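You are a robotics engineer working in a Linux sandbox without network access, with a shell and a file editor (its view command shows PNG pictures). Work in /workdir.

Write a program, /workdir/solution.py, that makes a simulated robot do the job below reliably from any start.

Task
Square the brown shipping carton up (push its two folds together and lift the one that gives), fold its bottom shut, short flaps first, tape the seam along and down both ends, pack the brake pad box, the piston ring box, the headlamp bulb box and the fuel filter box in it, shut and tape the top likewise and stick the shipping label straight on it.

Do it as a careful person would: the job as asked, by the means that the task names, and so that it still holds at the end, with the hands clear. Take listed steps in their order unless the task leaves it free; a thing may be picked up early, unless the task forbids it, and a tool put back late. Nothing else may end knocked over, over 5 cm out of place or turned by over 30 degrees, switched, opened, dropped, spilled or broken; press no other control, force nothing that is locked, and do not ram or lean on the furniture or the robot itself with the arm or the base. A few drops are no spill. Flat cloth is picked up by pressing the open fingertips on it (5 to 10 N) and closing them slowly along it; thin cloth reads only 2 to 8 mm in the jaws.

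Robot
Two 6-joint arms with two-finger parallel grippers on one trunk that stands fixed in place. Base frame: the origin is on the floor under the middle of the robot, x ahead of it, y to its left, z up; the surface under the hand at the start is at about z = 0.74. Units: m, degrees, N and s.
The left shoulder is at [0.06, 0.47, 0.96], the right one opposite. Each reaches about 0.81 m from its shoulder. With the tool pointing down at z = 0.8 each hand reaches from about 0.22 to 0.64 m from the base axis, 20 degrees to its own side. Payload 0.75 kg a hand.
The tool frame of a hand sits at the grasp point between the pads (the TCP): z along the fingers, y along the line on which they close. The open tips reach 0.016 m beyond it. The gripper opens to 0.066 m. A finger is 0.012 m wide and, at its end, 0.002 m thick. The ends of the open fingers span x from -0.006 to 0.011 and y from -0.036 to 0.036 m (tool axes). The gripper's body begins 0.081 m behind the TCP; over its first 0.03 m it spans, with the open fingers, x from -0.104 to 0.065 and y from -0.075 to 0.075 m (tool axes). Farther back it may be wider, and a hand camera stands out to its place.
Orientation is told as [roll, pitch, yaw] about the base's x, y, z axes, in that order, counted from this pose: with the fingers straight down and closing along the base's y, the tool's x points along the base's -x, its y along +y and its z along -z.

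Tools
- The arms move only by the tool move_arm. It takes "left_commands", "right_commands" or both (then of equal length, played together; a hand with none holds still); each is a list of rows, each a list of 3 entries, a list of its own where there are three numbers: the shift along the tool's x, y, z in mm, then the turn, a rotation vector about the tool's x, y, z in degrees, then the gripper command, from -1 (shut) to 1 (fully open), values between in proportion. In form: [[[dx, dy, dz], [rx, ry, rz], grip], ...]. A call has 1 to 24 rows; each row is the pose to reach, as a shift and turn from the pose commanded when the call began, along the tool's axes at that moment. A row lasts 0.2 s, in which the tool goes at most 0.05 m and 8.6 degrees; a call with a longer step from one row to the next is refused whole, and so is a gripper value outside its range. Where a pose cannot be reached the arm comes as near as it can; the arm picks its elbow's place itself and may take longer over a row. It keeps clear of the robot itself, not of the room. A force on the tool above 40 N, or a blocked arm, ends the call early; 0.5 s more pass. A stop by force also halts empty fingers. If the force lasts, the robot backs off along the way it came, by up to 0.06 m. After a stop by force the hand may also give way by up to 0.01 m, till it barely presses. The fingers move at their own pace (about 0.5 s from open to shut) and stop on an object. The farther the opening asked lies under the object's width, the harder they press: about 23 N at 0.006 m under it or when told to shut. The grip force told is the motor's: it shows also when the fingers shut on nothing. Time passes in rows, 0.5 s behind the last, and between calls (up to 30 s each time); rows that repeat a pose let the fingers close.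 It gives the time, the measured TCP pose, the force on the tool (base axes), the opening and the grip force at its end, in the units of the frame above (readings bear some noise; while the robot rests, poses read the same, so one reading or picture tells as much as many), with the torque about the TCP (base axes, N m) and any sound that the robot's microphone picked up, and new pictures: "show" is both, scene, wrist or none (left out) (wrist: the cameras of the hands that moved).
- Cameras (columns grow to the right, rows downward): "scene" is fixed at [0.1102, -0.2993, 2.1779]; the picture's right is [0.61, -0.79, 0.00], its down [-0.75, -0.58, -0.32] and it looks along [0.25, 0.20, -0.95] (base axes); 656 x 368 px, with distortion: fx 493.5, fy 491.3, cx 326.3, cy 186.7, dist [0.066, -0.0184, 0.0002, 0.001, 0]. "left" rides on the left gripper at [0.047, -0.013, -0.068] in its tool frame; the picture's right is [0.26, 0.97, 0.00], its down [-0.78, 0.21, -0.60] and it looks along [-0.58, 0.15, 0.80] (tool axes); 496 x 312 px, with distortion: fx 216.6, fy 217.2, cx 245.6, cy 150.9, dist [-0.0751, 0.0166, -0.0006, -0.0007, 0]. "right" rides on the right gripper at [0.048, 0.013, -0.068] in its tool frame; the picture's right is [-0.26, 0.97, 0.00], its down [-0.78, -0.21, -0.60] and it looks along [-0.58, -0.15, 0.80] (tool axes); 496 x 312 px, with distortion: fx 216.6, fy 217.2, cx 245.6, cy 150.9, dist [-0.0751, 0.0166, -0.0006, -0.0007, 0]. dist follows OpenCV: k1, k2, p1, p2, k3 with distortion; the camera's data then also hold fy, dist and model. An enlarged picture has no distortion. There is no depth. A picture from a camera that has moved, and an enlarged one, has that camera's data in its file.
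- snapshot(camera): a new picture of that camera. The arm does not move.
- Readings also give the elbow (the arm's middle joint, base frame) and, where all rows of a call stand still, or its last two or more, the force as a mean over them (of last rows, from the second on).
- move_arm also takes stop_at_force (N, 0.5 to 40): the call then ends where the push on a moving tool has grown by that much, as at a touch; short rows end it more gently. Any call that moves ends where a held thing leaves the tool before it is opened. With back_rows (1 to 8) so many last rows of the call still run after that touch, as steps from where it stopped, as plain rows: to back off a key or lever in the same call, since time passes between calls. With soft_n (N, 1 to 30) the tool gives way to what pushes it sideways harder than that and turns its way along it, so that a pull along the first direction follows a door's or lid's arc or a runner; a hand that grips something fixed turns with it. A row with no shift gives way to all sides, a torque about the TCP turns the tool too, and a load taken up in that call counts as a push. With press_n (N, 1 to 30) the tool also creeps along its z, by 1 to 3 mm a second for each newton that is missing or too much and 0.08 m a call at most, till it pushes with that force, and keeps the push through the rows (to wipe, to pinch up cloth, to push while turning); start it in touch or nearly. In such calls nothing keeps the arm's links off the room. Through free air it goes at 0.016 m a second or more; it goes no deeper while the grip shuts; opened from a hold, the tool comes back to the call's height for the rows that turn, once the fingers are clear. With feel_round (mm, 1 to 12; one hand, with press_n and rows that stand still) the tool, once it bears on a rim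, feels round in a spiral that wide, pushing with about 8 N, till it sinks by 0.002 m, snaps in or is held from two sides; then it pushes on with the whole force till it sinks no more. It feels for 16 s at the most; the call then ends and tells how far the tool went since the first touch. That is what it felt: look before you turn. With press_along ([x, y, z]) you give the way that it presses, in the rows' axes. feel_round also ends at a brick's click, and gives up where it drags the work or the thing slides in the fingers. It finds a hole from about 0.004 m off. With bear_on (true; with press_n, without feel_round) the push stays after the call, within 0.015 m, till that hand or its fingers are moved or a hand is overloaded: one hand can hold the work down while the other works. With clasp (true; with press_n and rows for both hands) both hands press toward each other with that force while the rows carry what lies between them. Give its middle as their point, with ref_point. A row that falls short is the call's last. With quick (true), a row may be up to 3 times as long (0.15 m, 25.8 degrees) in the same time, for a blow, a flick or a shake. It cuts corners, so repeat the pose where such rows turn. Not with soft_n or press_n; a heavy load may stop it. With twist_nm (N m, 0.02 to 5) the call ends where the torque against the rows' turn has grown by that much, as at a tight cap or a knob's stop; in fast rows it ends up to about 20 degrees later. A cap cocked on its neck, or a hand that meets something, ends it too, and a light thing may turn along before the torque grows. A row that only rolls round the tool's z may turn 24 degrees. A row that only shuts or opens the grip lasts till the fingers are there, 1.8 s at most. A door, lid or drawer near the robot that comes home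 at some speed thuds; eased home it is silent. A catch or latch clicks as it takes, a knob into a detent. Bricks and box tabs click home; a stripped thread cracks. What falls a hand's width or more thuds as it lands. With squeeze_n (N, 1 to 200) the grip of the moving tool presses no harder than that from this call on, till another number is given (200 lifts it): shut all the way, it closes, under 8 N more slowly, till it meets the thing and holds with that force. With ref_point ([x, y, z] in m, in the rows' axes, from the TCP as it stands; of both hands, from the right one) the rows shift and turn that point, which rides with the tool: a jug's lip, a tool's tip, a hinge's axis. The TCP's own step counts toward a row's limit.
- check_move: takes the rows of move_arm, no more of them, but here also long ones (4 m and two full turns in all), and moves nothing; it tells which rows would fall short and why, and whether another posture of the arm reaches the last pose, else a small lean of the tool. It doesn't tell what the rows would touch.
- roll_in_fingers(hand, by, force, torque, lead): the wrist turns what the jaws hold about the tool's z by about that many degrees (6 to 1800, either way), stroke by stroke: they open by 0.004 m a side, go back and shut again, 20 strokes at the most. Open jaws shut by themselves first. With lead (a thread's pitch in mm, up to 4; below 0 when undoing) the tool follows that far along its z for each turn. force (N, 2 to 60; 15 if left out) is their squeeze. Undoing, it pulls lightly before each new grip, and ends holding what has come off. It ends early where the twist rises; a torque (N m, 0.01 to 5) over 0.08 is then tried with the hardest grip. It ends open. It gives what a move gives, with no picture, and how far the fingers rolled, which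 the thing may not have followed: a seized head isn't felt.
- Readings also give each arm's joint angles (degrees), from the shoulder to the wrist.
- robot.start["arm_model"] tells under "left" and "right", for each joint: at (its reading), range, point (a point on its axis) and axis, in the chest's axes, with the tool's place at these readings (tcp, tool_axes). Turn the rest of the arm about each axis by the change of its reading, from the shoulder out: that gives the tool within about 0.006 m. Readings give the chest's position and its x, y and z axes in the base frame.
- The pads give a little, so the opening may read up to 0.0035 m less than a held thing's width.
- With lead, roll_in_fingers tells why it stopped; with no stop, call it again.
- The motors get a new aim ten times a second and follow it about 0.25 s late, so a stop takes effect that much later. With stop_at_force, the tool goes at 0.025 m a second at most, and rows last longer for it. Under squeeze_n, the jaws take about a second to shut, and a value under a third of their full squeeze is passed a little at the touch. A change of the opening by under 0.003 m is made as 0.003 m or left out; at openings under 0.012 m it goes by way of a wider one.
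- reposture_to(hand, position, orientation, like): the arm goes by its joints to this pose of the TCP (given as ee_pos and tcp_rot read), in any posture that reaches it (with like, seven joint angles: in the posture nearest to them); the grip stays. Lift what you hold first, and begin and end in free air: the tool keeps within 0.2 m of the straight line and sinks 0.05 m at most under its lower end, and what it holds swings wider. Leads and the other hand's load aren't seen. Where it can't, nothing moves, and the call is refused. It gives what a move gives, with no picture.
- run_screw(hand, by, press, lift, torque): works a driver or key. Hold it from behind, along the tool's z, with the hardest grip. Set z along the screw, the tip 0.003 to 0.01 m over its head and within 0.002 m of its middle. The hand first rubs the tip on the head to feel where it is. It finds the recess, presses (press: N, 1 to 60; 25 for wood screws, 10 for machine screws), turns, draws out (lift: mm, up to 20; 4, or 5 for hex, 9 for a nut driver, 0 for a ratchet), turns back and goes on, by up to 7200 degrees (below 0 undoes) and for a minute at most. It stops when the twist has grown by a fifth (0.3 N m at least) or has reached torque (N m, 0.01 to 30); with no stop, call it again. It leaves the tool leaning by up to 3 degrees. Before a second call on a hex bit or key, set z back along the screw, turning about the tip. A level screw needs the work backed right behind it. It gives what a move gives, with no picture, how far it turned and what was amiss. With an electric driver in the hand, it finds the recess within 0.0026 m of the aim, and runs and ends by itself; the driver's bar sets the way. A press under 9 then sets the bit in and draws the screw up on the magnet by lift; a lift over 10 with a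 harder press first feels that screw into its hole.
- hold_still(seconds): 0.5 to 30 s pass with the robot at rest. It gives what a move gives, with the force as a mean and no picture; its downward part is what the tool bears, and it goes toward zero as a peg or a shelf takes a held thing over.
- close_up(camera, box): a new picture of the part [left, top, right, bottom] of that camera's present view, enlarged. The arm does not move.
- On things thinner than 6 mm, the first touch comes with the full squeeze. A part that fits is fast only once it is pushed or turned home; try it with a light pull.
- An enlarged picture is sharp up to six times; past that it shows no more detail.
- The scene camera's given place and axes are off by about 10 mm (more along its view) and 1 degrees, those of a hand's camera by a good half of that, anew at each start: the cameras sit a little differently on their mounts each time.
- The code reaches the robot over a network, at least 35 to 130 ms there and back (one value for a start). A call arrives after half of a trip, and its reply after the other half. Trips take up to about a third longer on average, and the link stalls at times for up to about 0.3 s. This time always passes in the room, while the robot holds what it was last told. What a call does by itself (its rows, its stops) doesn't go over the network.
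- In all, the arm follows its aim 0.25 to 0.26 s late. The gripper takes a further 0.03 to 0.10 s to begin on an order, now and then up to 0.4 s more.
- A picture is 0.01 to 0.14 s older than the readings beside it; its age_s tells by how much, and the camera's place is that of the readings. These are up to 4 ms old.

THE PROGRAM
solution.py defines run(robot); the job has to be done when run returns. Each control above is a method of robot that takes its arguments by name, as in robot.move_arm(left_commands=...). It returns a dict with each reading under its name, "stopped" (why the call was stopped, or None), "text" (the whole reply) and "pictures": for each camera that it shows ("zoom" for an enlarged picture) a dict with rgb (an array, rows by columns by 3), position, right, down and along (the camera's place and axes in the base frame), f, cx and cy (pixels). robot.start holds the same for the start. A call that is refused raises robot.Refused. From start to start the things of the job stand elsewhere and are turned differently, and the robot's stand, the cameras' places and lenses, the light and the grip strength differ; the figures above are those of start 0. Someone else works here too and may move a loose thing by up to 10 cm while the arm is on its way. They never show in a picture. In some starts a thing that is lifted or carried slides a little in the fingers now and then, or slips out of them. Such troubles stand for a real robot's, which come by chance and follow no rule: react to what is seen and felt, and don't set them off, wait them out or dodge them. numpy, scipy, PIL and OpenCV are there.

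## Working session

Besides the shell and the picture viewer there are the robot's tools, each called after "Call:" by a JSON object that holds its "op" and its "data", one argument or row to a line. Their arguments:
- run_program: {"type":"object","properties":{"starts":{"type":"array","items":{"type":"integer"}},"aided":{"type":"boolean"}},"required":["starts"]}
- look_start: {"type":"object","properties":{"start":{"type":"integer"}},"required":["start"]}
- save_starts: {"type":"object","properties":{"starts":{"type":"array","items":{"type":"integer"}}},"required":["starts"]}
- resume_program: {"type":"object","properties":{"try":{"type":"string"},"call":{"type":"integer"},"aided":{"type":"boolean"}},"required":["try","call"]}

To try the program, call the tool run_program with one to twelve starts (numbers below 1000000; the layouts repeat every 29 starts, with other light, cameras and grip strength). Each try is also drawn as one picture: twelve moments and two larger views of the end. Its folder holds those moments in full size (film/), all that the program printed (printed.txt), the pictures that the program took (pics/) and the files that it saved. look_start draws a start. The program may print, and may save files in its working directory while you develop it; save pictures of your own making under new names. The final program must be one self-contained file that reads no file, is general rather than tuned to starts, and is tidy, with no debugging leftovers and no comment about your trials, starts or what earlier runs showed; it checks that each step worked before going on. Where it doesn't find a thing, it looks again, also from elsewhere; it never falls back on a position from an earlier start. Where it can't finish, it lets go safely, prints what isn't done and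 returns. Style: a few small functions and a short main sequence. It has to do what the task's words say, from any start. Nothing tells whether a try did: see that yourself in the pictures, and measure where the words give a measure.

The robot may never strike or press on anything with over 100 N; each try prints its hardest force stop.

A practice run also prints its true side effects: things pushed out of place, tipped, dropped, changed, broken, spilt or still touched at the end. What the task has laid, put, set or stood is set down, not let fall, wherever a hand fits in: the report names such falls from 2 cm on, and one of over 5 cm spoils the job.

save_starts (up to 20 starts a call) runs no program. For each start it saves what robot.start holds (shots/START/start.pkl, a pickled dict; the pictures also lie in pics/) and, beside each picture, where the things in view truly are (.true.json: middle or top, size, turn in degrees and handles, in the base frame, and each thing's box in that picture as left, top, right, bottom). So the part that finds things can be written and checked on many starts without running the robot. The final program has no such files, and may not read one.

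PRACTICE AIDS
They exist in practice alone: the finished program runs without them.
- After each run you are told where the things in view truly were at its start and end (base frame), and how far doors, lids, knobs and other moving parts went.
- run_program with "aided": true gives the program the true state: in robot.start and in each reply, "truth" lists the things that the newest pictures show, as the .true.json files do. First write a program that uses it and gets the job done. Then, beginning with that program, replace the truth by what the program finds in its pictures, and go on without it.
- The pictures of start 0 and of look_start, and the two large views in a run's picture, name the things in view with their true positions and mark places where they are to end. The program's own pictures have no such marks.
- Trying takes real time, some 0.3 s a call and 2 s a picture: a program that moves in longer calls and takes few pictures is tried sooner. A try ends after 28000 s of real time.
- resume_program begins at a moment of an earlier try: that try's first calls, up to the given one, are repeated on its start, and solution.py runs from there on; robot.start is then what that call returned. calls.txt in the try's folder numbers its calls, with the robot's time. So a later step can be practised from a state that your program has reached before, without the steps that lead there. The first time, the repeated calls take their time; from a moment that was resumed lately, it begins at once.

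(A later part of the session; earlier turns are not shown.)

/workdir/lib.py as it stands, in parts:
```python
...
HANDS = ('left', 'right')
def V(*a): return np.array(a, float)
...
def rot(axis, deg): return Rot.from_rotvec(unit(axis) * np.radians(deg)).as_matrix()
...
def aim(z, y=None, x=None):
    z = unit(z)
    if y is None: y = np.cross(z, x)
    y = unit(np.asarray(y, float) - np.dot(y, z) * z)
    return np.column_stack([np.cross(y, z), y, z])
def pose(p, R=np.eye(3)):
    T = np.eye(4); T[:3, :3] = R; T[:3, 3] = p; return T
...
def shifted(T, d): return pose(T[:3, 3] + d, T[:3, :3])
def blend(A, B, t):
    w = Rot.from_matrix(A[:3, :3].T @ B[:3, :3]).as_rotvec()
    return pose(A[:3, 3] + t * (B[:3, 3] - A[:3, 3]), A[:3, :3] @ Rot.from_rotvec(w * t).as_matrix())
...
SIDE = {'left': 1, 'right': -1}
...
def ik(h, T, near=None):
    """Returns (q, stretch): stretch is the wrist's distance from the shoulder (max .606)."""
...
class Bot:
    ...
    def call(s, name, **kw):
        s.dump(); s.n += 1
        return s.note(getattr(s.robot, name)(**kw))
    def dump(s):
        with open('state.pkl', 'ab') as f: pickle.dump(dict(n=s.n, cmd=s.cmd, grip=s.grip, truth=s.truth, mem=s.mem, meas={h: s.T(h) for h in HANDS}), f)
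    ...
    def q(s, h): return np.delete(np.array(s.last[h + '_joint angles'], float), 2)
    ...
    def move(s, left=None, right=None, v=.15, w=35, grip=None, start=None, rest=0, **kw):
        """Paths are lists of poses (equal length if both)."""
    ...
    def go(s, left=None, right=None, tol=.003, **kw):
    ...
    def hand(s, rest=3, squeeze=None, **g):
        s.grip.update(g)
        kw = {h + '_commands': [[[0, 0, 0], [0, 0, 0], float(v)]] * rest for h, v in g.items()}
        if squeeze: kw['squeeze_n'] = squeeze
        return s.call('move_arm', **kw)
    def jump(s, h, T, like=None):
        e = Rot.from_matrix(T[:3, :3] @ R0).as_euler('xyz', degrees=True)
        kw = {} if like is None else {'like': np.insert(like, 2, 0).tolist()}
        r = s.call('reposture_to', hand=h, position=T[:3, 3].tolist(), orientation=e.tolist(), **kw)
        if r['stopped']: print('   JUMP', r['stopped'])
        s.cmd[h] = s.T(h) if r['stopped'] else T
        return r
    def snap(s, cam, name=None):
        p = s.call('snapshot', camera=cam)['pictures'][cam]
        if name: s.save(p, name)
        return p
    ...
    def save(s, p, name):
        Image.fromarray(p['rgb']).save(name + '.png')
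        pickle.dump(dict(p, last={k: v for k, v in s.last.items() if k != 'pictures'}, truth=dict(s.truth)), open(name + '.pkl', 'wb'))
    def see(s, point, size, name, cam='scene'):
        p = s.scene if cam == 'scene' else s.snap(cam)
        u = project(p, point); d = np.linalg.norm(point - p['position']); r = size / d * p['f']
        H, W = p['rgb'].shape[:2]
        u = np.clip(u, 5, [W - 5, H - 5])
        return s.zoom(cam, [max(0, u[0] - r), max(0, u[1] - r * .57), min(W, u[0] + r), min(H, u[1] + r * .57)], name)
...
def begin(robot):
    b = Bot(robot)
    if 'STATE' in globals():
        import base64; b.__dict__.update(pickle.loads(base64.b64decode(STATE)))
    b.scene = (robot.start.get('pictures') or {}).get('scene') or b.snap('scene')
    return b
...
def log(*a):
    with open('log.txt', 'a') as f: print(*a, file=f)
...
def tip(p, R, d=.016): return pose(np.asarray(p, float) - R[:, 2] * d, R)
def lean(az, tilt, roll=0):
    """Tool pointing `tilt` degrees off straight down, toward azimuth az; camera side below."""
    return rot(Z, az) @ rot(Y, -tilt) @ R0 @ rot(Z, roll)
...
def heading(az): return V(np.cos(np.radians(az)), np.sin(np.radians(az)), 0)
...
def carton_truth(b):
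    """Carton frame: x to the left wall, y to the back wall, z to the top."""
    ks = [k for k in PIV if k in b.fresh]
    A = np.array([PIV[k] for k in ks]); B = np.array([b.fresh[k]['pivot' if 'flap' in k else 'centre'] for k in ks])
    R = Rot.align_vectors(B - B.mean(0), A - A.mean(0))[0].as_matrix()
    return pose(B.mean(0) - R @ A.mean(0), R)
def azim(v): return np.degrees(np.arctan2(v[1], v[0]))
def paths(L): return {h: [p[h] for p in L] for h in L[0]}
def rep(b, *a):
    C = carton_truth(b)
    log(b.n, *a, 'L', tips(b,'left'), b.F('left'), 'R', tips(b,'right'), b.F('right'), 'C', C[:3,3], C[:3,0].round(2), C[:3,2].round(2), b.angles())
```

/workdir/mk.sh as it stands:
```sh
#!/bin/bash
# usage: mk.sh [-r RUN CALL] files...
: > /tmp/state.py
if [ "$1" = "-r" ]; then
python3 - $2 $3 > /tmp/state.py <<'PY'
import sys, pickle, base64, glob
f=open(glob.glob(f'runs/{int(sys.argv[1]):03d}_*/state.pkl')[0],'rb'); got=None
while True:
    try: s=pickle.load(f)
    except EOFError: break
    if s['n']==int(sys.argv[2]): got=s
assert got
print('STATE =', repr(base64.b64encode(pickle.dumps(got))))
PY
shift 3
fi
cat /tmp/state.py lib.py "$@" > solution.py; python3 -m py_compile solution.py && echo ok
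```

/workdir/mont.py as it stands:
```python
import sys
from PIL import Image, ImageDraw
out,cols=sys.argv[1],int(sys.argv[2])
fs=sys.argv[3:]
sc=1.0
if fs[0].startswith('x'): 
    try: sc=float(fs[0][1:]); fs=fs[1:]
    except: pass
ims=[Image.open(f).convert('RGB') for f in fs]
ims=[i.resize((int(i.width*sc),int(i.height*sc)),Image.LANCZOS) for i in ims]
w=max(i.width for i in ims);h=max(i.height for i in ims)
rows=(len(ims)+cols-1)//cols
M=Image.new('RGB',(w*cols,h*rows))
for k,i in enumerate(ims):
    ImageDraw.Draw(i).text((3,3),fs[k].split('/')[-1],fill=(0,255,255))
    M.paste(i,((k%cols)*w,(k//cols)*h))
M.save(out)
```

View /workdir/v/a.png

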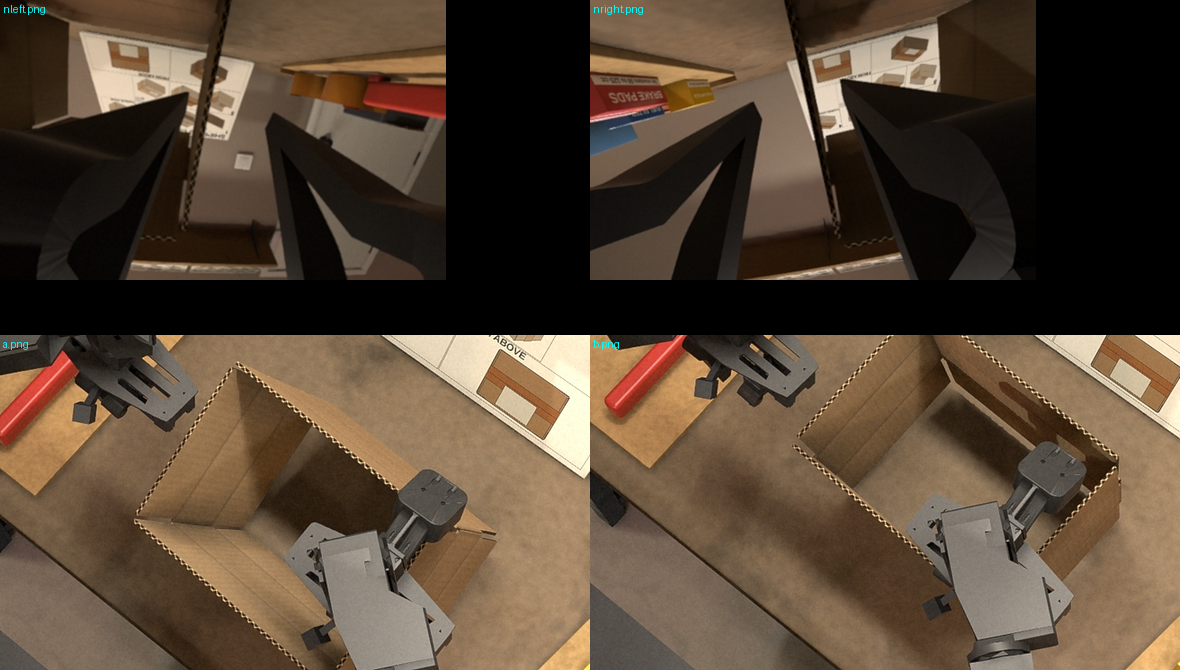

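```bash
cd /workdir; cat v/layouts.txt | head -32 | cut -c1-200; python3 mont.py v/a.png 2 shots/{5,15,3,8}/pics/000_scene.png
```

```text
0 [ 0.1102 -0.2993  2.1779]
     brake pad box [0.385, -0.308, 0.764] [0.085, 0.052, 0.03] -11.0 
     brown shipping carton inside [0.425, 0.125, 0.828] [0.228, 0.158] -90.0 
     piston ring box [0.372, -0.407, 0.76] [0.075, 0.055, 0.022] -4.0 
     headlamp bulb box [0.534, -0.327, 0.769] [0.078, 0.04, 0.04] -6.0 
     fuel filter box [0.521, -0.426, 0.768] [0.088, 0.038, 0.038] -9.0 
     shipping label [0.555, 0.522, 0.824] [0.076, 0.114, 0.0] -90.0 
     brown shipping carton left wall [0.47, 0.16, 0.749] [0.47, 0.075, 0.75] [-1.0, 0.0, 0.0] 2.0
     brown shipping carton back wall [0.47, -0.045, 0.752] [0.47, -0.165, 0.75] [-1.0, 0.0, 0.0] 178.0
     spares board [0.463, -0.368, 0.75] [0.21, 0.34, 0.021] -97.0 
     red tape gun [0.494, 0.375, 0.778] [0.307, 0.125, 0.058] 0.0 [[0.4, 0.358, 0.778]]
1 [-0.0857 -0.1327  2.1484]
     brake pad box [0.54, -0.304, 0.764] [0.085, 0.052, 0.03] -94.0 
     brown shipping carton inside [0.365, 0.11, 0.828] [0.228, 0.158] -99.0 
     piston ring box [0.44, -0.305, 0.76] [0.075, 0.055, 0.022] -87.0 
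     headlamp bulb box [0.541, -0.454, 0.769] [0.078, 0.04, 0.04] -89.0 
     fuel filter box [0.441, -0.455, 0.768] [0.088, 0.038, 0.038] -92.0 
     shipping label [0.498, 0.51, 0.824] [0.076, 0.114, 0.0] -89.0 
     brown shipping carton back wall [0.383, -0.064, 0.752] [0.365, -0.183, 0.75] [-0.99, 0.15, 0.0] 178.0
     brown shipping carton left wall [0.414, 0.138, 0.749] [0.401, 0.054, 0.75] [-0.99, 0.15, 0.0] 2.0
     red tape gun [0.438, 0.363, 0.778] [0.307, 0.125, 0.058] 1.0 [[0.345, 0.344, 0.778]]
     spares board [0.491, -0.389, 0.75] [0.21, 0.34, 0.021] -180.0 
2 [ 0.1981 -0.0921  1.8794]
     brake pad box [0.516, -0.458, 0.764] [0.085, 0.052, 0.03] 172.0 
     brown shipping carton inside [0.402, 0.001, 0.828] [0.228, 0.158] -95.0 
     piston ring box [0.523, -0.358, 0.76] [0.075, 0.055, 0.022] 179.0 
     headlamp bulb box [0.366, -0.447, 0.769] [0.078, 0.04, 0.04] 177.0 
     fuel filter box [0.374, -0.347, 0.768] [0.088, 0.038, 0.038] 174.0 
     shipping label [0.496, 0.459, 0.824] [0.076, 0.114, 0.0] -93.0 
     brown shipping carton left wall [0.449, 0.032, 0.749] [0.442, -0.053, 0.75] [-1.0, 0.08, 0.0] 2.0
     brown shipping carton back wall [0.432, -0.172, 0.752] [0.422, -0.292, 0.75] [-1.0, 0.08, 0.0] 178.0
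     spares board [0.435, -0.402, 0.75] [0.21, 0.34, 0.021] 86.0 
```

View /workdir/v/a.png

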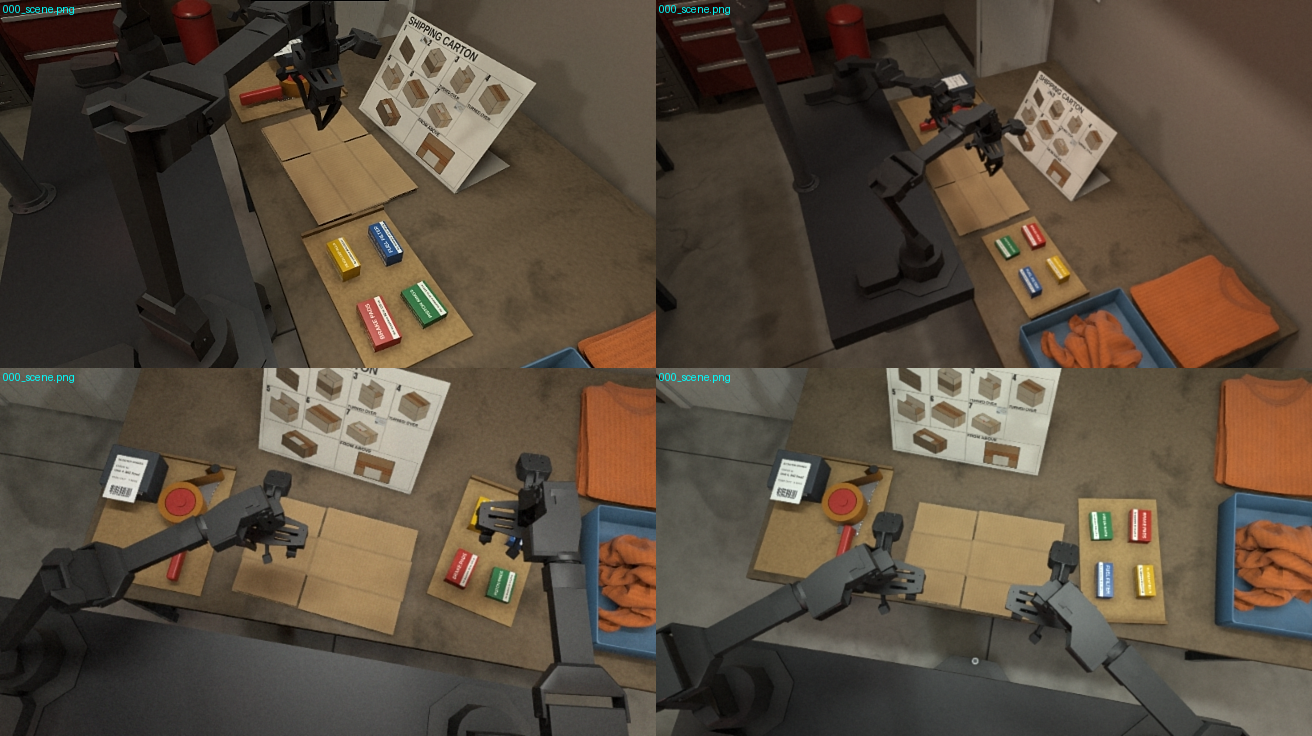

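```bash
cd /workdir
cat > e8.py <<'E'
def standing(p, az, up=-1):
    a = heading(az); return pose(p, np.column_stack([a, np.cross(up*Z, a), up*Z]))
def pinch(C, back=0):
    R = aim(V(0,-1,1), x=-Y)
    return C @ pose(V(-.122,.03,-.133+.02-back), R)
def run(robot):
    b = begin(robot)
    b.snap('scene'); C=carton_truth(b); rep(b,'start')
    C=pose(C[:3,3],rot(Z,azim(C[:3,2]))@np.column_stack([Y,Z,X]))
    b.hand(right=.2,rest=1)
    b.move(right=shifted(b.cmd['right'],V(0,-.03,.03)))
    T=shifted(pinch(C,.06),V(0,-.04,.06)); log(ik('right',T)); b.jump('right',T,like=ik('right',T)[0])
    b.go(right=pinch(C,.05)); b.snap('right','n')
    b.go(right=pinch(C),v=.08); b.hand(right=-1); b.snap('scene'); rep(b,'in')
    U=pose(V(.47,0,.87),C[:3,:3])
    b.move(right=pinch(U),v=.08,show='scene'); rep(b,'up')
    E=standing(V(.43,.05,.9),45)
    for s in (.25,.5,.75,1):
        b.move(right=pinch(shifted(blend(U,E,s),Z*.045*np.sin(s*np.pi))),w=30,show='scene'); rep(b,'turned',s,b.q('right'))
    E[2,3]=.74+.137
    b.move(right=pinch(E),v=.04,show='scene'); rep(b,'down')
    b.hand(right=0); b.snap('scene'); rep(b,'free')
    b.move(right=pinch(E,.06),show='scene'); rep(b,'off')
    b.see(E[:3,3],.3,'b')
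    b.dump()
E
./mk.sh -r 15 47 e8.py
```

```text
ok
```

Call:
{"op": "resume_program", "data": {
  "try": "015_start0",
  "call": 47,
  "aided": true
}}

```text
start 0: the program ran to its end; ended at 100 s after 22 calls; force stops 0; side effects: none; picture: runs/022_start0/film.png
truly, at the start (base frame, m): brake pad box middle [0.385, -0.308, 0.764], turned -11.0 degrees; brown shipping carton inside top [0.425, 0.125, 0.828], turned -90.0 degrees; piston ring box middle [0.372, -0.407, 0.76], turned -4.0 degrees; headlamp bulb box middle [0.534, -0.327, 0.769], turned -6.0 degrees; fuel filter box middle [0.521, -0.426, 0.768], turned -9.0 degrees; shipping label middle [0.555, 0.522, 0.824], turned -90.0 degrees; brown shipping carton left bottom flap middle [0.38, 0.16, 0.749], turned to 0.0 degrees (shut 90.0, open 0.0); brown shipping carton front bottom flap middle [0.376, 0.125, 0.742], turned to 0.0 degrees (shut 90.0, open 0.0); brown shipping carton left wall middle [0.47, 0.16, 0.749], turned to 2.0 degrees (shut 90.0, open 0.0); brown shipping carton back bottom flap middle [0.376, -0.045, 0.752], turned to 0.0 degrees (shut 90.0, open 0.0); brown shipping carton back wall middle [0.47, -0.045, 0.752], turned to 178.0 degrees (shut 90.0, open 0.0); brown shipping carton left top flap middle [0.56, 0.16, 0.749], turned to 0.0 degrees (shut 90.0, open 0.0); brown shipping carton front top flap middle [0.564, 0.125, 0.742], turned to 0.0 degrees (shut 90.0, open 0.0); brown shipping carton back top flap middle [0.564, -0.045, 0.752], turned to 0.0 degrees (shut 90.0, open 0.0); spares board middle [0.463, -0.368, 0.75], turned -97.0 degrees; red tape gun middle [0.494, 0.375, 0.778], turned 0.0 degrees
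truly, at the end (base frame, m): brown shipping carton middle [0.375, 0.105, 0.876], turned -139.0 degrees; brake pad box middle [0.385, -0.308, 0.764], turned -11.0 degrees; brown shipping carton inside top [0.431, 0.04, 0.921], turned -139.0 degrees; piston ring box middle [0.372, -0.407, 0.76], turned -4.0 degrees; headlamp bulb box middle [0.534, -0.327, 0.769], turned -6.0 degrees; fuel filter box middle [0.521, -0.426, 0.768], turned -9.0 degrees; shipping label middle [0.555, 0.522, 0.824], turned -90.0 degrees; brown shipping carton right bottom flap middle [0.344, -0.035, 0.966], turned to 1.1 degrees (shut 90.0, open 0.0); brown shipping carton back bottom flap middle [0.497, -0.019, 0.97], turned to -1.3 degrees (shut 90.0, open 0.0); brown shipping carton right wall middle [0.343, -0.036, 0.876], turned to 93.9 degrees (shut 90.0, open 0.0); brown shipping carton front bottom flap middle [0.375, 0.105, 0.97], turned to 0.6 degrees (shut 90.0, open 0.0); brown shipping carton back wall middle [0.497, -0.018, 0.876], turned to 86.1 degrees (shut 90.0, open 0.0); brown shipping carton right top flap middle [0.343, -0.036, 0.787], turned to 0.2 degrees (shut 90.0, open 0.0); brown shipping carton left bottom flap middle [0.528, 0.123, 0.966], turned to 0.0 degrees (shut 90.0, open 0.0); brown shipping carton back top flap middle [0.497, -0.019, 0.783], turned to -0.5 degrees (shut 90.0, open 0.0); brown shipping carton left wall middle [0.528, 0.123, 0.876], turned to 93.9 degrees (shut 90.0, open 0.0)
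truly, parts that move: brown shipping carton left bottom flap turns from 90 (shut) to 0 (open) degrees: 0 at the start, 0 to 0 on the way, 0 at the end; brown shipping carton front bottom flap turns from 90 (shut) to 0 (open) degrees: 0 at the start, 0 to 0.6 on the way, 0.6 at the end; brown shipping carton left wall turns from 90 (shut) to 0 (open) degrees: 2 at the start, 2 to 93.9 on the way, 93.9 at the end; brown shipping carton back bottom flap turns from 90 (shut) to 0 (open) degrees: 0 at the start, -1.6 to 0 on the way, -1.3 at the end; brown shipping carton back wall turns from 90 (shut) to 0 (open) degrees: 178 at the start, 85.7 to 178 on the way, 86.1 at the end; brown shipping carton left top flap turns from 90 (shut) to 0 (open) degrees: 0 at the start, 0 to 0 on the way, 0 at the end; brown shipping carton front top flap turns from 90 (shut) to 0 (open) degrees: 0 at the start, 0 to 9.2 on the way, 1.4 at the end; brown shipping carton back top flap turns from 90 (shut) to 0 (open) degrees: 0 at the start, -0.6 to 0 on the way, -0.5 at the end
```

```bash
cd /workdir; cat runs/022_start0/log.txt | sed 's/L \[[^]]*\] \[[^]]*\]//' | cut -c1-250;  python3 mont.py v/a.png 2 x0.9 runs/022_start0/{n,b}.png
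```

```text
49 start  R [ 0.464 -0.252  0.956] [ 6.1  0.7 -2.2] C [ 0.467 -0.014  0.829] [-0.03  1.    0.02] [1.   0.03 0.  ] bbf=0 btf=0 bw=92 fbf=1 ftf=0 lbf=0 ltf=0 lw=88 rbf=0 rtf=-0 rw=88
(array([ 71.151,   2.565, 128.397, -60.765,  49.296, 111.265]), np.float64(0.3162514399854079))
59 in  R [ 0.369 -0.138  0.846] [-2.1 -4.   1.4] C [ 0.472 -0.003  0.829] [-0.02  1.    0.01] [1.   0.02 0.  ] bbf=-0 btf=0 bw=91 fbf=1 ftf=0 lbf=0 ltf=0 lw=88 rbf=-2 rtf=-0 rw=89
60 up  R [ 0.37  -0.132  0.871] [ 0.4  2.1 -4.7] C [0.472 0.001 0.841] [-0.02  1.   -0.07] [ 1.    0.02 -0.01] bbf=-1 btf=0 bw=94 fbf=1 ftf=0 lbf=0 ltf=0 lw=86 rbf=-2 rtf=-0 rw=86
61 turned 0.25 [ 60.1  15.1  95.4 -22.5  58.6  80.3]  R [ 0.351 -0.104  0.93 ] [ 0.3  0.2 -4.5] C [0.463 0.008 0.873] [0.17 0.98 0.02] [ 0.92 -0.15 -0.37] bbf=-1 btf=0 bw=95 fbf=1 ftf=1 lbf=0 ltf=0 lw=86 rbf=-2 rtf=-0 rw=85
62 turned 0.5 [52.7 18.3 77.1  2.2 76.2 73.7]  R [ 0.345 -0.083  0.984] [-4.3 -6.1 -2.6] C [0.445 0.02  0.896] [0.33 0.94 0.03] [ 0.69 -0.22 -0.69] bbf=-2 btf=0 bw=98 fbf=1 ftf=1 lbf=0 ltf=0 lw=82 rbf=-2 rtf=-0 rw=82
63 turned 0.75 [44.4 25.7 64.9 23.3 87.7 77. ]  R [ 0.351 -0.066  1.004] [-3.4 -6.  -0.6] C [0.44  0.029 0.895] [0.55 0.83 0.02] [ 0.36 -0.21 -0.91] bbf=-1 btf=0 bw=97 fbf=1 ftf=8 lbf=0 ltf=0 lw=82 rbf=-3 rtf=0 rw=83
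64 turned 1 [37.7 32.8 62.9 43.7 91.4 81.1]  R [ 0.357 -0.052  0.995] [-3.9 -3.6 -0.6] C [0.435 0.039 0.881] [ 0.73  0.68 -0.  ] [ 0.03 -0.04 -1.  ] bbf=-1 btf=0 bw=87 fbf=1 ftf=2 lbf=0 ltf=0 lw=82 rbf=1 rtf=0 rw=93
65 down  R [ 0.359 -0.05   0.989] [ 4.3 -0.7 17.4] C [0.432 0.044 0.876] [ 0.73  0.69 -0.  ] [ 0. -0. -1.] bbf=-1 btf=-1 bw=86 fbf=1 ftf=9 lbf=0 ltf=0 lw=82 rbf=2 rtf=0 rw=94
67 free  R [ 0.36 -0.05  0.99] [0.7 0.7 0.2] C [0.435 0.044 0.876] [ 0.74  0.68 -0.  ] [-0.  0. -1.] bbf=-1 btf=-0 bw=86 fbf=1 ftf=1 lbf=0 ltf=0 lw=82 rbf=1 rtf=0 rw=94
68 off  R [ 0.359 -0.05   1.03 ] [-7.7 -5.  -2.5] C [0.436 0.044 0.876] [0.74 0.67 0.  ] [-0.  0. -1.] bbf=-1 btf=-0 bw=86 fbf=1 ftf=1 lbf=0 ltf=0 lw=94 rbf=1 rtf=0 rw=94
```

View /workdir/v/a.png

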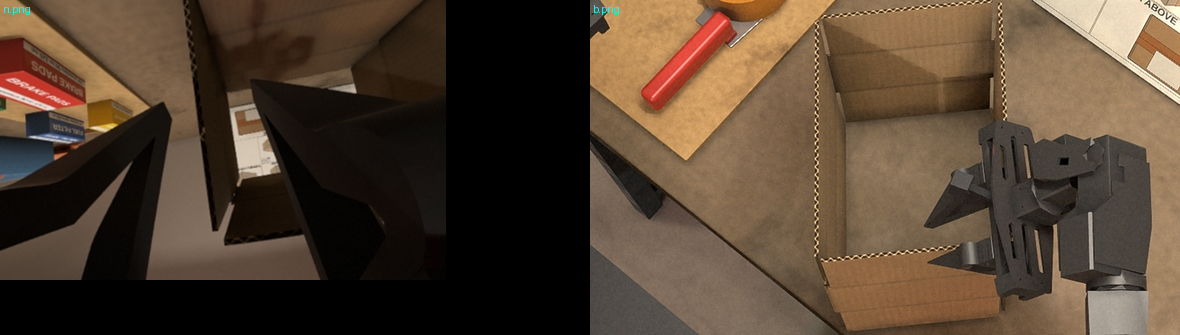

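```bash
cd /workdir
cat > e9.py <<'E'
def run(robot):
    b = begin(robot)
    b.snap('scene'); C=carton_truth(b); c=C[:3,3]; az=azim(C[:3,0]); a=heading(az)
    R=lean(az,10)
    def P(al,r=.06): return tip(c-a*.122+Z*.047+r*(a*np.sin(np.radians(al))+Z*np.cos(np.radians(al))),R)
    b.move(right=shifted(P(-25),Z*.08),grip=dict(right=1))
    b.go(right=P(-25)); b.snap('scene'); rep(b,'ready')
    def sweep(a0,a1): return [P(x) for x in np.linspace(a0,a1,int(abs(a1-a0)/10)+2)[1:]]
    last=-25
    for al in (20,50,85,30,110,50,130,60,150,60):
        b.move(right=sweep(last,al),v=.08,show='scene'); rep(b,al); last=al
    b.call('hold_still',seconds=20); b.snap('scene'); rep(b,'20s')
    b.see(c,.3,'b')
    b.dump()
E
./mk.sh -r 22 69 e9.py
```

```text
ok
```

Call:
{"op": "resume_program", "data": {
  "try": "022_start0",
  "call": 69,
  "aided": true
}}

```text
start 0: the program ran to its end; ended at 148 s after 20 calls; force stops 0; side effects: none; picture: runs/023_start0/film.png
truly, at the start (base frame, m): brake pad box middle [0.385, -0.308, 0.764], turned -11.0 degrees; brown shipping carton inside top [0.425, 0.125, 0.828], turned -90.0 degrees; piston ring box middle [0.372, -0.407, 0.76], turned -4.0 degrees; headlamp bulb box middle [0.534, -0.327, 0.769], turned -6.0 degrees; fuel filter box middle [0.521, -0.426, 0.768], turned -9.0 degrees; shipping label middle [0.555, 0.522, 0.824], turned -90.0 degrees; brown shipping carton left bottom flap middle [0.38, 0.16, 0.749], turned to 0.0 degrees (shut 90.0, open 0.0); brown shipping carton front bottom flap middle [0.376, 0.125, 0.742], turned to 0.0 degrees (shut 90.0, open 0.0); brown shipping carton left wall middle [0.47, 0.16, 0.749], turned to 2.0 degrees (shut 90.0, open 0.0); brown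 shipping carton back bottom flap middle [0.376, -0.045, 0.752], turned to 0.0 degrees (shut 90.0, open 0.0); brown shipping carton back wall middle [0.47, -0.045, 0.752], turned to 178.0 degrees (shut 90.0, open 0.0); brown shipping carton left top flap middle [0.56, 0.16, 0.749], turned to 0.0 degrees (shut 90.0, open 0.0); brown shipping carton front top flap middle [0.564, 0.125, 0.742], turned to 0.0 degrees (shut 90.0, open 0.0); brown shipping carton back top flap middle [0.564, -0.045, 0.752], turned to 0.0 degrees (shut 90.0, open 0.0); spares board middle [0.463, -0.368, 0.75], turned -97.0 degrees; red tape gun middle [0.494, 0.375, 0.778], turned 0.0 degrees
truly, at the end (base frame, m): brown shipping carton middle [0.435, 0.158, 0.876], turned -137.0 degrees; brake pad box middle [0.385, -0.308, 0.764], turned -11.0 degrees; brown shipping carton inside top [0.494, 0.095, 0.921], turned -137.0 degrees; piston ring box middle [0.372, -0.407, 0.76], turned -4.0 degrees; headlamp bulb box middle [0.534, -0.327, 0.769], turned -6.0 degrees; fuel filter box middle [0.521, -0.426, 0.768], turned -9.0 degrees; shipping label middle [0.555, 0.522, 0.824], turned -90.0 degrees; brown shipping carton right bottom flap middle [0.404, 0.01, 0.966], turned to 0.7 degrees (shut 90.0, open 0.0); brown shipping carton right wall middle [0.404, 0.009, 0.876], turned to 88.4 degrees (shut 90.0, open 0.0); brown shipping carton right top flap middle [0.404, 0.01, 0.787], turned to 0.2 degrees (shut 90.0, open 0.0); brown shipping carton front bottom flap middle [0.435, 0.157, 0.97], turned to 0.6 degrees (shut 90.0, open 0.0); brown shipping carton back bottom flap middle [0.551, 0.028, 0.97], turned to -1.3 degrees (shut 90.0, open 0.0); brown shipping carton back wall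 middle [0.551, 0.028, 0.876], turned to 91.6 degrees (shut 90.0, open 0.0); brown shipping carton front top flap middle [0.435, 0.157, 0.783], turned to 0.6 degrees (shut 90.0, open 0.0); brown shipping carton back top flap middle [0.55, 0.029, 0.783], turned to 0.2 degrees (shut 90.0, open 0.0); brown shipping carton left bottom flap middle [0.581, 0.177, 0.966], turned to -0.0 degrees (shut 90.0, open 0.0)
truly, parts that move: brown shipping carton left bottom flap turns from 90 (shut) to 0 (open) degrees: 0 at the start, 0 to 0 on the way, -0 at the end; brown shipping carton front bottom flap turns from 90 (shut) to 0 (open) degrees: 0 at the start, 0 to 0.6 on the way, 0.6 at the end; brown shipping carton left wall turns from 90 (shut) to 0 (open) degrees: 2 at the start, 2 to 93.9 on the way, 88.4 at the end; brown shipping carton back bottom flap turns from 90 (shut) to 0 (open) degrees: 0 at the start, -1.6 to 0 on the way, -1.3 at the end; brown shipping carton back wall turns from 90 (shut) to 0 (open) degrees: 178 at the start, 85.7 to 178 on the way, 91.6 at the end; brown shipping carton left top flap turns from 90 (shut) to 0 (open) degrees: 0 at the start, 0 to 0 on the way, 0 at the end; brown shipping carton front top flap turns from 90 (shut) to 0 (open) degrees: 0 at the start, 0 to 9.2 on the way, 0.6 at the end; brown shipping carton back top flap turns from 90 (shut) to 0 (open) degrees: 0 at the start, -0.6 to 0.2 on the way, 0.2 at the end
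```

```bash
cd /workdir; cat runs/023_start0/log.txt | sed 's/L \[[^]]*\] \[[^]]*\]//' | cut -c1-250
```

```text
76 ready  R [ 0.326 -0.055  0.976] [ 2.1  1.5 -2.2] C [0.435 0.044 0.876] [ 0.74  0.68 -0.  ] [-0.  0. -1.] bbf=-1 btf=-0 bw=86 fbf=1 ftf=1 lbf=0 ltf=0 lw=94 rbf=1 rtf=0 rw=94
77 20  R [ 0.357 -0.026  0.97 ] [-5.3 -8.4 -1.5] C [0.456 0.061 0.876] [ 0.75  0.66 -0.  ] [-0.  0. -1.] bbf=-1 btf=-0 bw=90 fbf=1 ftf=1 lbf=0 ltf=0 lw=94 rbf=2 rtf=0 rw=90
78 50  R [ 0.376 -0.009  0.953] [-6.5 -8.8 -2.1] C [0.477 0.08  0.876] [ 0.74  0.67 -0.  ] [-0. -0. -1.] bbf=-1 btf=-0 bw=91 fbf=1 ftf=1 lbf=0 ltf=0 lw=94 rbf=3 rtf=0 rw=89
79 85  R [0.389 0.002 0.924] [-0.1  0.8  2.2] C [0.491 0.093 0.876] [ 0.74  0.68 -0.  ] [ 0. -0. -1.] bbf=-1 btf=-0 bw=91 fbf=1 ftf=1 lbf=0 ltf=0 lw=94 rbf=2 rtf=0 rw=89
80 30  R [ 0.369 -0.019  0.955] [ 6.4 10.6  1.8] C [0.491 0.093 0.876] [ 0.74  0.68 -0.  ] [ 0. -0. -1.] bbf=-1 btf=-0 bw=91 fbf=1 ftf=1 lbf=0 ltf=0 lw=94 rbf=2 rtf=0 rw=89
81 110  R [0.388 0.002 0.901] [ 4.1  6.8 10.4] C [0.491 0.093 0.876] [ 0.74  0.68 -0.  ] [-0. -0. -1.] bbf=-1 btf=-0 bw=91 fbf=1 ftf=1 lbf=0 ltf=0 lw=89 rbf=2 rtf=0 rw=89
82 50  R [ 0.381 -0.008  0.94 ] [ 7.6 11.   0.6] C [0.492 0.093 0.876] [ 0.74  0.68 -0.  ] [ 0. -0. -1.] bbf=-1 btf=-0 bw=91 fbf=1 ftf=1 lbf=0 ltf=0 lw=89 rbf=1 rtf=0 rw=89
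83 130  R [ 0.383 -0.002  0.899] [ 2.   3.9 17.2] C [0.491 0.092 0.878] [0.73 0.68 0.01] [ 0.01  0.01 -1.  ] bbf=-1 btf=-0 bw=91 fbf=1 ftf=1 lbf=0 ltf=0 lw=89 rbf=-3 rtf=0 rw=89
84 60  R [ 0.383 -0.006  0.927] [ 1.1  2.1 -3.1] C [0.492 0.093 0.876] [ 0.74  0.68 -0.  ] [ 0. -0. -1.] bbf=-1 btf=-0 bw=92 fbf=1 ftf=1 lbf=0 ltf=0 lw=89 rbf=1 rtf=0 rw=88
85 150  R [ 0.371 -0.016  0.872] [4.5 6.  9.8] C [0.49  0.091 0.879] [0.74 0.68 0.02] [ 0.01  0.01 -1.  ] bbf=-1 btf=0 bw=92 fbf=1 ftf=1 lbf=0 ltf=0 lw=88 rbf=-1 rtf=0 rw=88
86 60  R [ 0.382 -0.006  0.926] [ 0.8  2.1 -4.3] C [0.493 0.093 0.876] [ 0.74  0.68 -0.  ] [ 0. -0. -1.] bbf=-1 btf=0 bw=92 fbf=1 ftf=1 lbf=-0 ltf=0 lw=88 rbf=1 rtf=0 rw=88
88 20s  R [ 0.383 -0.005  0.934] [ 1.1  2.7 -1.5] C [0.493 0.093 0.876] [ 0.74  0.68 -0.  ] [ 0. -0. -1.] bbf=-1 btf=0 bw=92 fbf=1 ftf=1 lbf=-0 ltf=0 lw=88 rbf=1 rtf=0 rw=88
```

```bash
cd /workdir
cat > e9.py <<'E'
def run(robot):
    b = begin(robot)
    b.snap('scene'); C=carton_truth(b); c=C[:3,3]; az=azim(C[:3,0]); a=heading(az); n=np.cross(Z,a)
    R=dict(right=lean(az,15), left=rot(a,-22)@lean(az+180,8))
    def P(al,r=.055,dz=0): return {h: tip(c+SIDE[h]*a*.122+Z*(.047+dz)-n*.012*(h=='left')+r*(-SIDE[h]*a*np.sin(np.radians(al))+Z*np.cos(np.radians(al))),R[h]) for h in HANDS}
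    b.move(right=P(-25,dz=.08)['right'],grip=dict(right=1))
    T=P(-25,dz=.06)['left']; log(ik('left',T)); b.hand(left=1); b.jump('left',T,like=ik('left',T)[0])
    b.go(**P(-25)); b.snap('scene'); rep(b,'ready')
    def sweep(a0,a1): return paths([P(x) for x in np.linspace(a0,a1,int(abs(a1-a0)/10)+2)[1:]])
    last=-25
    for al in (10,30,50,70,90,10,110,20,130,30,150,30):
        b.move(**sweep(last,al),v=.08,show='scene'); rep(b,al); last=al
    b.call('hold_still',seconds=20); b.snap('scene'); rep(b,'20s')
    b.see(c,.3,'b')
    b.dump()
E
./mk.sh -r 22 69 e9.py
```

```text
ok
```

Call:
{"op": "resume_program", "data": {
  "try": "022_start0",
  "call": 69,
  "aided": true
}}

```text
start 0: the program ran to its end; ended at 159 s after 24 calls; force stops 2, the hardest at 45 N; side effects: none; picture: runs/024_start0/film.png
truly, at the start (base frame, m): brake pad box middle [0.385, -0.308, 0.764], turned -11.0 degrees; brown shipping carton inside top [0.425, 0.125, 0.828], turned -90.0 degrees; piston ring box middle [0.372, -0.407, 0.76], turned -4.0 degrees; headlamp bulb box middle [0.534, -0.327, 0.769], turned -6.0 degrees; fuel filter box middle [0.521, -0.426, 0.768], turned -9.0 degrees; shipping label middle [0.555, 0.522, 0.824], turned -90.0 degrees; brown shipping carton left bottom flap middle [0.38, 0.16, 0.749], turned to 0.0 degrees (shut 90.0, open 0.0); brown shipping carton front bottom flap middle [0.376, 0.125, 0.742], turned to 0.0 degrees (shut 90.0, open 0.0); brown shipping carton left wall middle [0.47, 0.16, 0.749], turned to 2.0 degrees (shut 90.0, open 0.0); brown shipping carton back bottom flap middle [0.376, -0.045, 0.752], turned to 0.0 degrees (shut 90.0, open 0.0); brown shipping carton back wall middle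 [0.47, -0.045, 0.752], turned to 178.0 degrees (shut 90.0, open 0.0); brown shipping carton left top flap middle [0.56, 0.16, 0.749], turned to 0.0 degrees (shut 90.0, open 0.0); brown shipping carton front top flap middle [0.564, 0.125, 0.742], turned to 0.0 degrees (shut 90.0, open 0.0); brown shipping carton back top flap middle [0.564, -0.045, 0.752], turned to 0.0 degrees (shut 90.0, open 0.0); spares board middle [0.463, -0.368, 0.75], turned -97.0 degrees; red tape gun middle [0.494, 0.375, 0.778], turned 0.0 degrees
truly, at the end (base frame, m): brown shipping carton middle [0.324, 0.059, 0.876], turned -138.0 degrees; brake pad box middle [0.385, -0.308, 0.764], turned -11.0 degrees; brown shipping carton inside top [0.383, -0.006, 0.921], turned -138.0 degrees; piston ring box middle [0.372, -0.407, 0.76], turned -4.0 degrees; headlamp bulb box middle [0.534, -0.327, 0.769], turned -6.0 degrees; fuel filter box middle [0.521, -0.426, 0.768], turned -9.0 degrees; shipping label middle [0.555, 0.522, 0.824], turned -90.0 degrees; brown shipping carton left bottom flap middle [0.47, 0.073, 0.966], turned to 0.2 degrees (shut 90.0, open 0.0); brown shipping carton right bottom flap middle [0.313, -0.071, 0.954], turned to 45.4 degrees (shut 90.0, open 0.0); brown shipping carton front bottom flap middle [0.323, 0.059, 0.97], turned to -1.4 degrees (shut 90.0, open 0.0); brown shipping carton back bottom flap middle [0.435, -0.076, 0.97], turned to -1.3 degrees (shut 90.0, open 0.0); brown shipping carton left wall middle [0.47, 0.073, 0.876], turned to 87.1 degrees (shut 90.0, open 0.0); brown shipping carton back wall middle [0.435, -0.075, 0.876], turned to 92.9 degrees (shut 90.0, open 0.0); brown shipping carton right wall middle [0.289, -0.09, 0.876], turned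 to 87.1 degrees (shut 90.0, open 0.0); brown shipping carton left top flap middle [0.47, 0.073, 0.787], turned to 0.0 degrees (shut 90.0, open 0.0); brown shipping carton front top flap middle [0.325, 0.058, 0.783], turned to 1.1 degrees (shut 90.0, open 0.0)
truly, parts that move: brown shipping carton left bottom flap turns from 90 (shut) to 0 (open) degrees: 0 at the start, -15.6 to 15.6 on the way, 0.2 at the end; brown shipping carton front bottom flap turns from 90 (shut) to 0 (open) degrees: 0 at the start, -4.6 to 0.6 on the way, -1.4 at the end; brown shipping carton left wall turns from 90 (shut) to 0 (open) degrees: 2 at the start, 2 to 94.6 on the way, 87.1 at the end; brown shipping carton back bottom flap turns from 90 (shut) to 0 (open) degrees: 0 at the start, -1.3 to 0 on the way, -1.3 at the end; brown shipping carton back wall turns from 90 (shut) to 0 (open) degrees: 178 at the start, 85.4 to 178 on the way, 92.9 at the end; brown shipping carton left top flap turns from 90 (shut) to 0 (open) degrees: 0 at the start, 0 to 0 on the way, 0 at the end; brown shipping carton front top flap turns from 90 (shut) to 0 (open) degrees: 0 at the start, -1.6 to 1.4 on the way, 1.1 at the end; brown shipping carton back top flap turns from 90 (shut) to 0 (open) degrees: 0 at the start, -0.5 to 0.1 on the way, 0.1 at the end
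```

```bash
cd /workdir; cat runs/024_start0/log.txt | sed 's/ .tf=-\?[0-9]*//g' | cut -c1-250
```

```text
(array([  29.261,   39.905,   34.673,   14.537,   87.041, -108.633]), np.float64(0.5933923753239343))
78 ready L [0.553 0.132 0.974] [11.2 -6.2  1.9] R [ 0.327 -0.055  0.969] [ 2.   2.5 -1.5] C [0.436 0.044 0.876] [ 0.75  0.67 -0.  ] [-0.  0. -1.] bbf=-1 bw=86 fbf=1 lbf=0 lw=94 rbf=1 rw=94
79 10 L [0.535 0.122 0.958] [13.2 -5.4  2. ] R [ 0.344 -0.032  0.967] [-7.1 -9.6 -0.6] C [0.439 0.047 0.876] [0.74 0.67 0.  ] [ 0. -0. -1.] bbf=-1 bw=87 fbf=1 lbf=11 lw=93 rbf=7 rw=93
80 30 L [0.535 0.124 0.957] [13.6  0.7  6.2] R [ 0.354 -0.018  0.963] [ -8.7 -11.    0.9] C [0.44  0.051 0.876] [ 0.75  0.66 -0.  ] [ 0. -0. -1.] bbf=-1 bw=85 fbf=0 lbf=13 lw=95 rbf=26 rw=95
81 50 L [0.534 0.124 0.957] [12.8  2.  10.3] R [ 0.365 -0.008  0.952] [ -9.5 -12.    2.5] C [0.44  0.051 0.876] [ 0.75  0.66 -0.  ] [ 0. -0. -1.] bbf=-1 bw=85 fbf=-2 lbf=16 lw=95 rbf=50 rw=95
82 70 L [0.534 0.125 0.958] [11.2  8.6 22. ] R [ 0.368 -0.003  0.947] [-13.9 -18.7  13.3] C [0.439 0.051 0.876] [ 0.75  0.66 -0.  ] [-0. -0. -1.] bbf=-1 bw=85 fbf=-4 lbf=16 lw=95 rbf=60 rw=95
   NOTE 83 stopped in row 3 (left hand): the force on the tool passed its limit at 43 N (the readings are from after the stop); the commanded pose is now the measured one
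83 90 L [0.539 0.129 0.961] [0.2 1.4 0.1] R [ 0.371 -0.002  0.945] [-0.8 -0.3  2.9] C [0.44  0.051 0.876] [ 0.75  0.66 -0.  ] [-0.  0. -1.] bbf=-1 bw=86 fbf=-5 lbf=12 lw=94 rbf=64 rw=94
84 10 L [0.524 0.108 0.978] [-8.7  5.5 -2.1] R [ 0.354 -0.03   0.972] [4.4 7.7 2.2] C [0.412 0.017 0.876] [0.74 0.67 0.  ] [ 0. -0. -1.] bbf=-1 bw=88 fbf=-2 lbf=4 lw=92 rbf=50 rw=92
   NOTE 85 stopped in row 11 (left hand): the force on the tool passed its limit at 45 N (the readings are from after the stop); the commanded pose is now the measured one
85 110 L [0.524 0.101 0.964] [-1.3  2.8 -0.3] R [0.386 0.002 0.93 ] [ 0.5  0.3 -1.4] C [0.42  0.023 0.876] [ 0.75  0.66 -0.  ] [-0.  0. -1.] bbf=-1 bw=89 fbf=-1 lbf=11 lw=91 rbf=89 rw=91
86 20 L [0.516 0.103 0.976] [-3.5  2.5 -1.2] R [ 0.359 -0.022  0.978] [4.8 7.9 1.4] C [ 0.388 -0.007  0.876] [0.74 0.67 0.  ] [-0.  0. -1.] bbf=-1 bw=92 fbf=-1 lbf=4 lw=88 rbf=47 rw=88
87 130 L [0.507 0.081 0.915] [ 3.5 -0.6 17.7] R [ 0.382 -0.01   0.901] [3.3 3.6 1.2] C [ 0.392 -0.005  0.88 ] [ 0.75  0.67 -0.03] [-0.03 -0.02 -1.  ] bbf=-1 bw=92 fbf=-2 lbf=4 lw=88 rbf=47 rw=88
88 30 L [0.511 0.098 0.965] [-3.6  2.6 -2.8] R [ 0.366 -0.015  0.973] [5.9 8.9 0.3] C [ 0.385 -0.006  0.876] [0.74 0.67 0.  ] [ 0.  0. -1.] bbf=-1 bw=92 fbf=-2 lbf=4 lw=88 rbf=47 rw=88
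89 150 L [0.521 0.093 0.913] [-0.7  2.5 22.2] R [ 0.373 -0.014  0.895] [ 9.  13.3  6.6] C [ 0.386 -0.007  0.876] [0.75 0.66 0.  ] [ 0.  0. -1.] bbf=-1 bw=92 fbf=-1 lbf=-16 lw=88 rbf=46 rw=88
90 30 L [0.511 0.098 0.964] [-4.   1.8 -3.1] R [ 0.366 -0.017  0.973] [5.9 8.9 1. ] C [ 0.38  -0.008  0.876] [0.75 0.66 0.  ] [-0.  0. -1.] bbf=-1 bw=93 fbf=-1 lbf=0 lw=87 rbf=45 rw=87
92 20s L [0.512 0.097 0.968] [ 0.8  0.3 -2. ] R [ 0.365 -0.017  0.975] [ 3.2  4.4 -0.3] C [ 0.38  -0.008  0.876] [0.75 0.66 0.  ] [-0.  0. -1.] bbf=-1 bw=93 fbf=-1 lbf=0 lw=87 rbf=45 rw=87
```

```bash
cd /workdir; ls runs/024_start0/pics | head -40 | tr '\n' ' '; python3 - <<'E'
from PIL import Image
import glob
fs=sorted(glob.glob('/workdir/runs/024_start0/pics/*scene.png'))
ims=[Image.open(f).crop((170,40,430,290)).resize((520,500),Image.LANCZOS) for f in (fs[-13],fs[-11],fs[-9])]
M=Image.new('RGB',(1560,500))
for i,m in enumerate(ims): M.paste(m,(i*520,0))
M.save('/workdir/v/a.png')
E
```

```text
092_zoom.json 092_zoom.png 093_scene.json 093_scene.png 094_scene.json 094_scene.png 102_scene.json 102_scene.png 103_scene.json 103_scene.png 104_scene.json 104_scene.png 105_scene.json 105_scene.png 106_scene.json 106_scene.png 107_scene.json 107_scene.png 108_scene.json 108_scene.png 109_scene.json 109_scene.png 110_scene.json 110_scene.png 111_scene.json 111_scene.png 112_scene.json 112_scene.png 113_scene.json 113_scene.png 114_scene.json 114_scene.png 117_scene.json 117_scene.png 118_zoom.json 118_zoom.png 
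```

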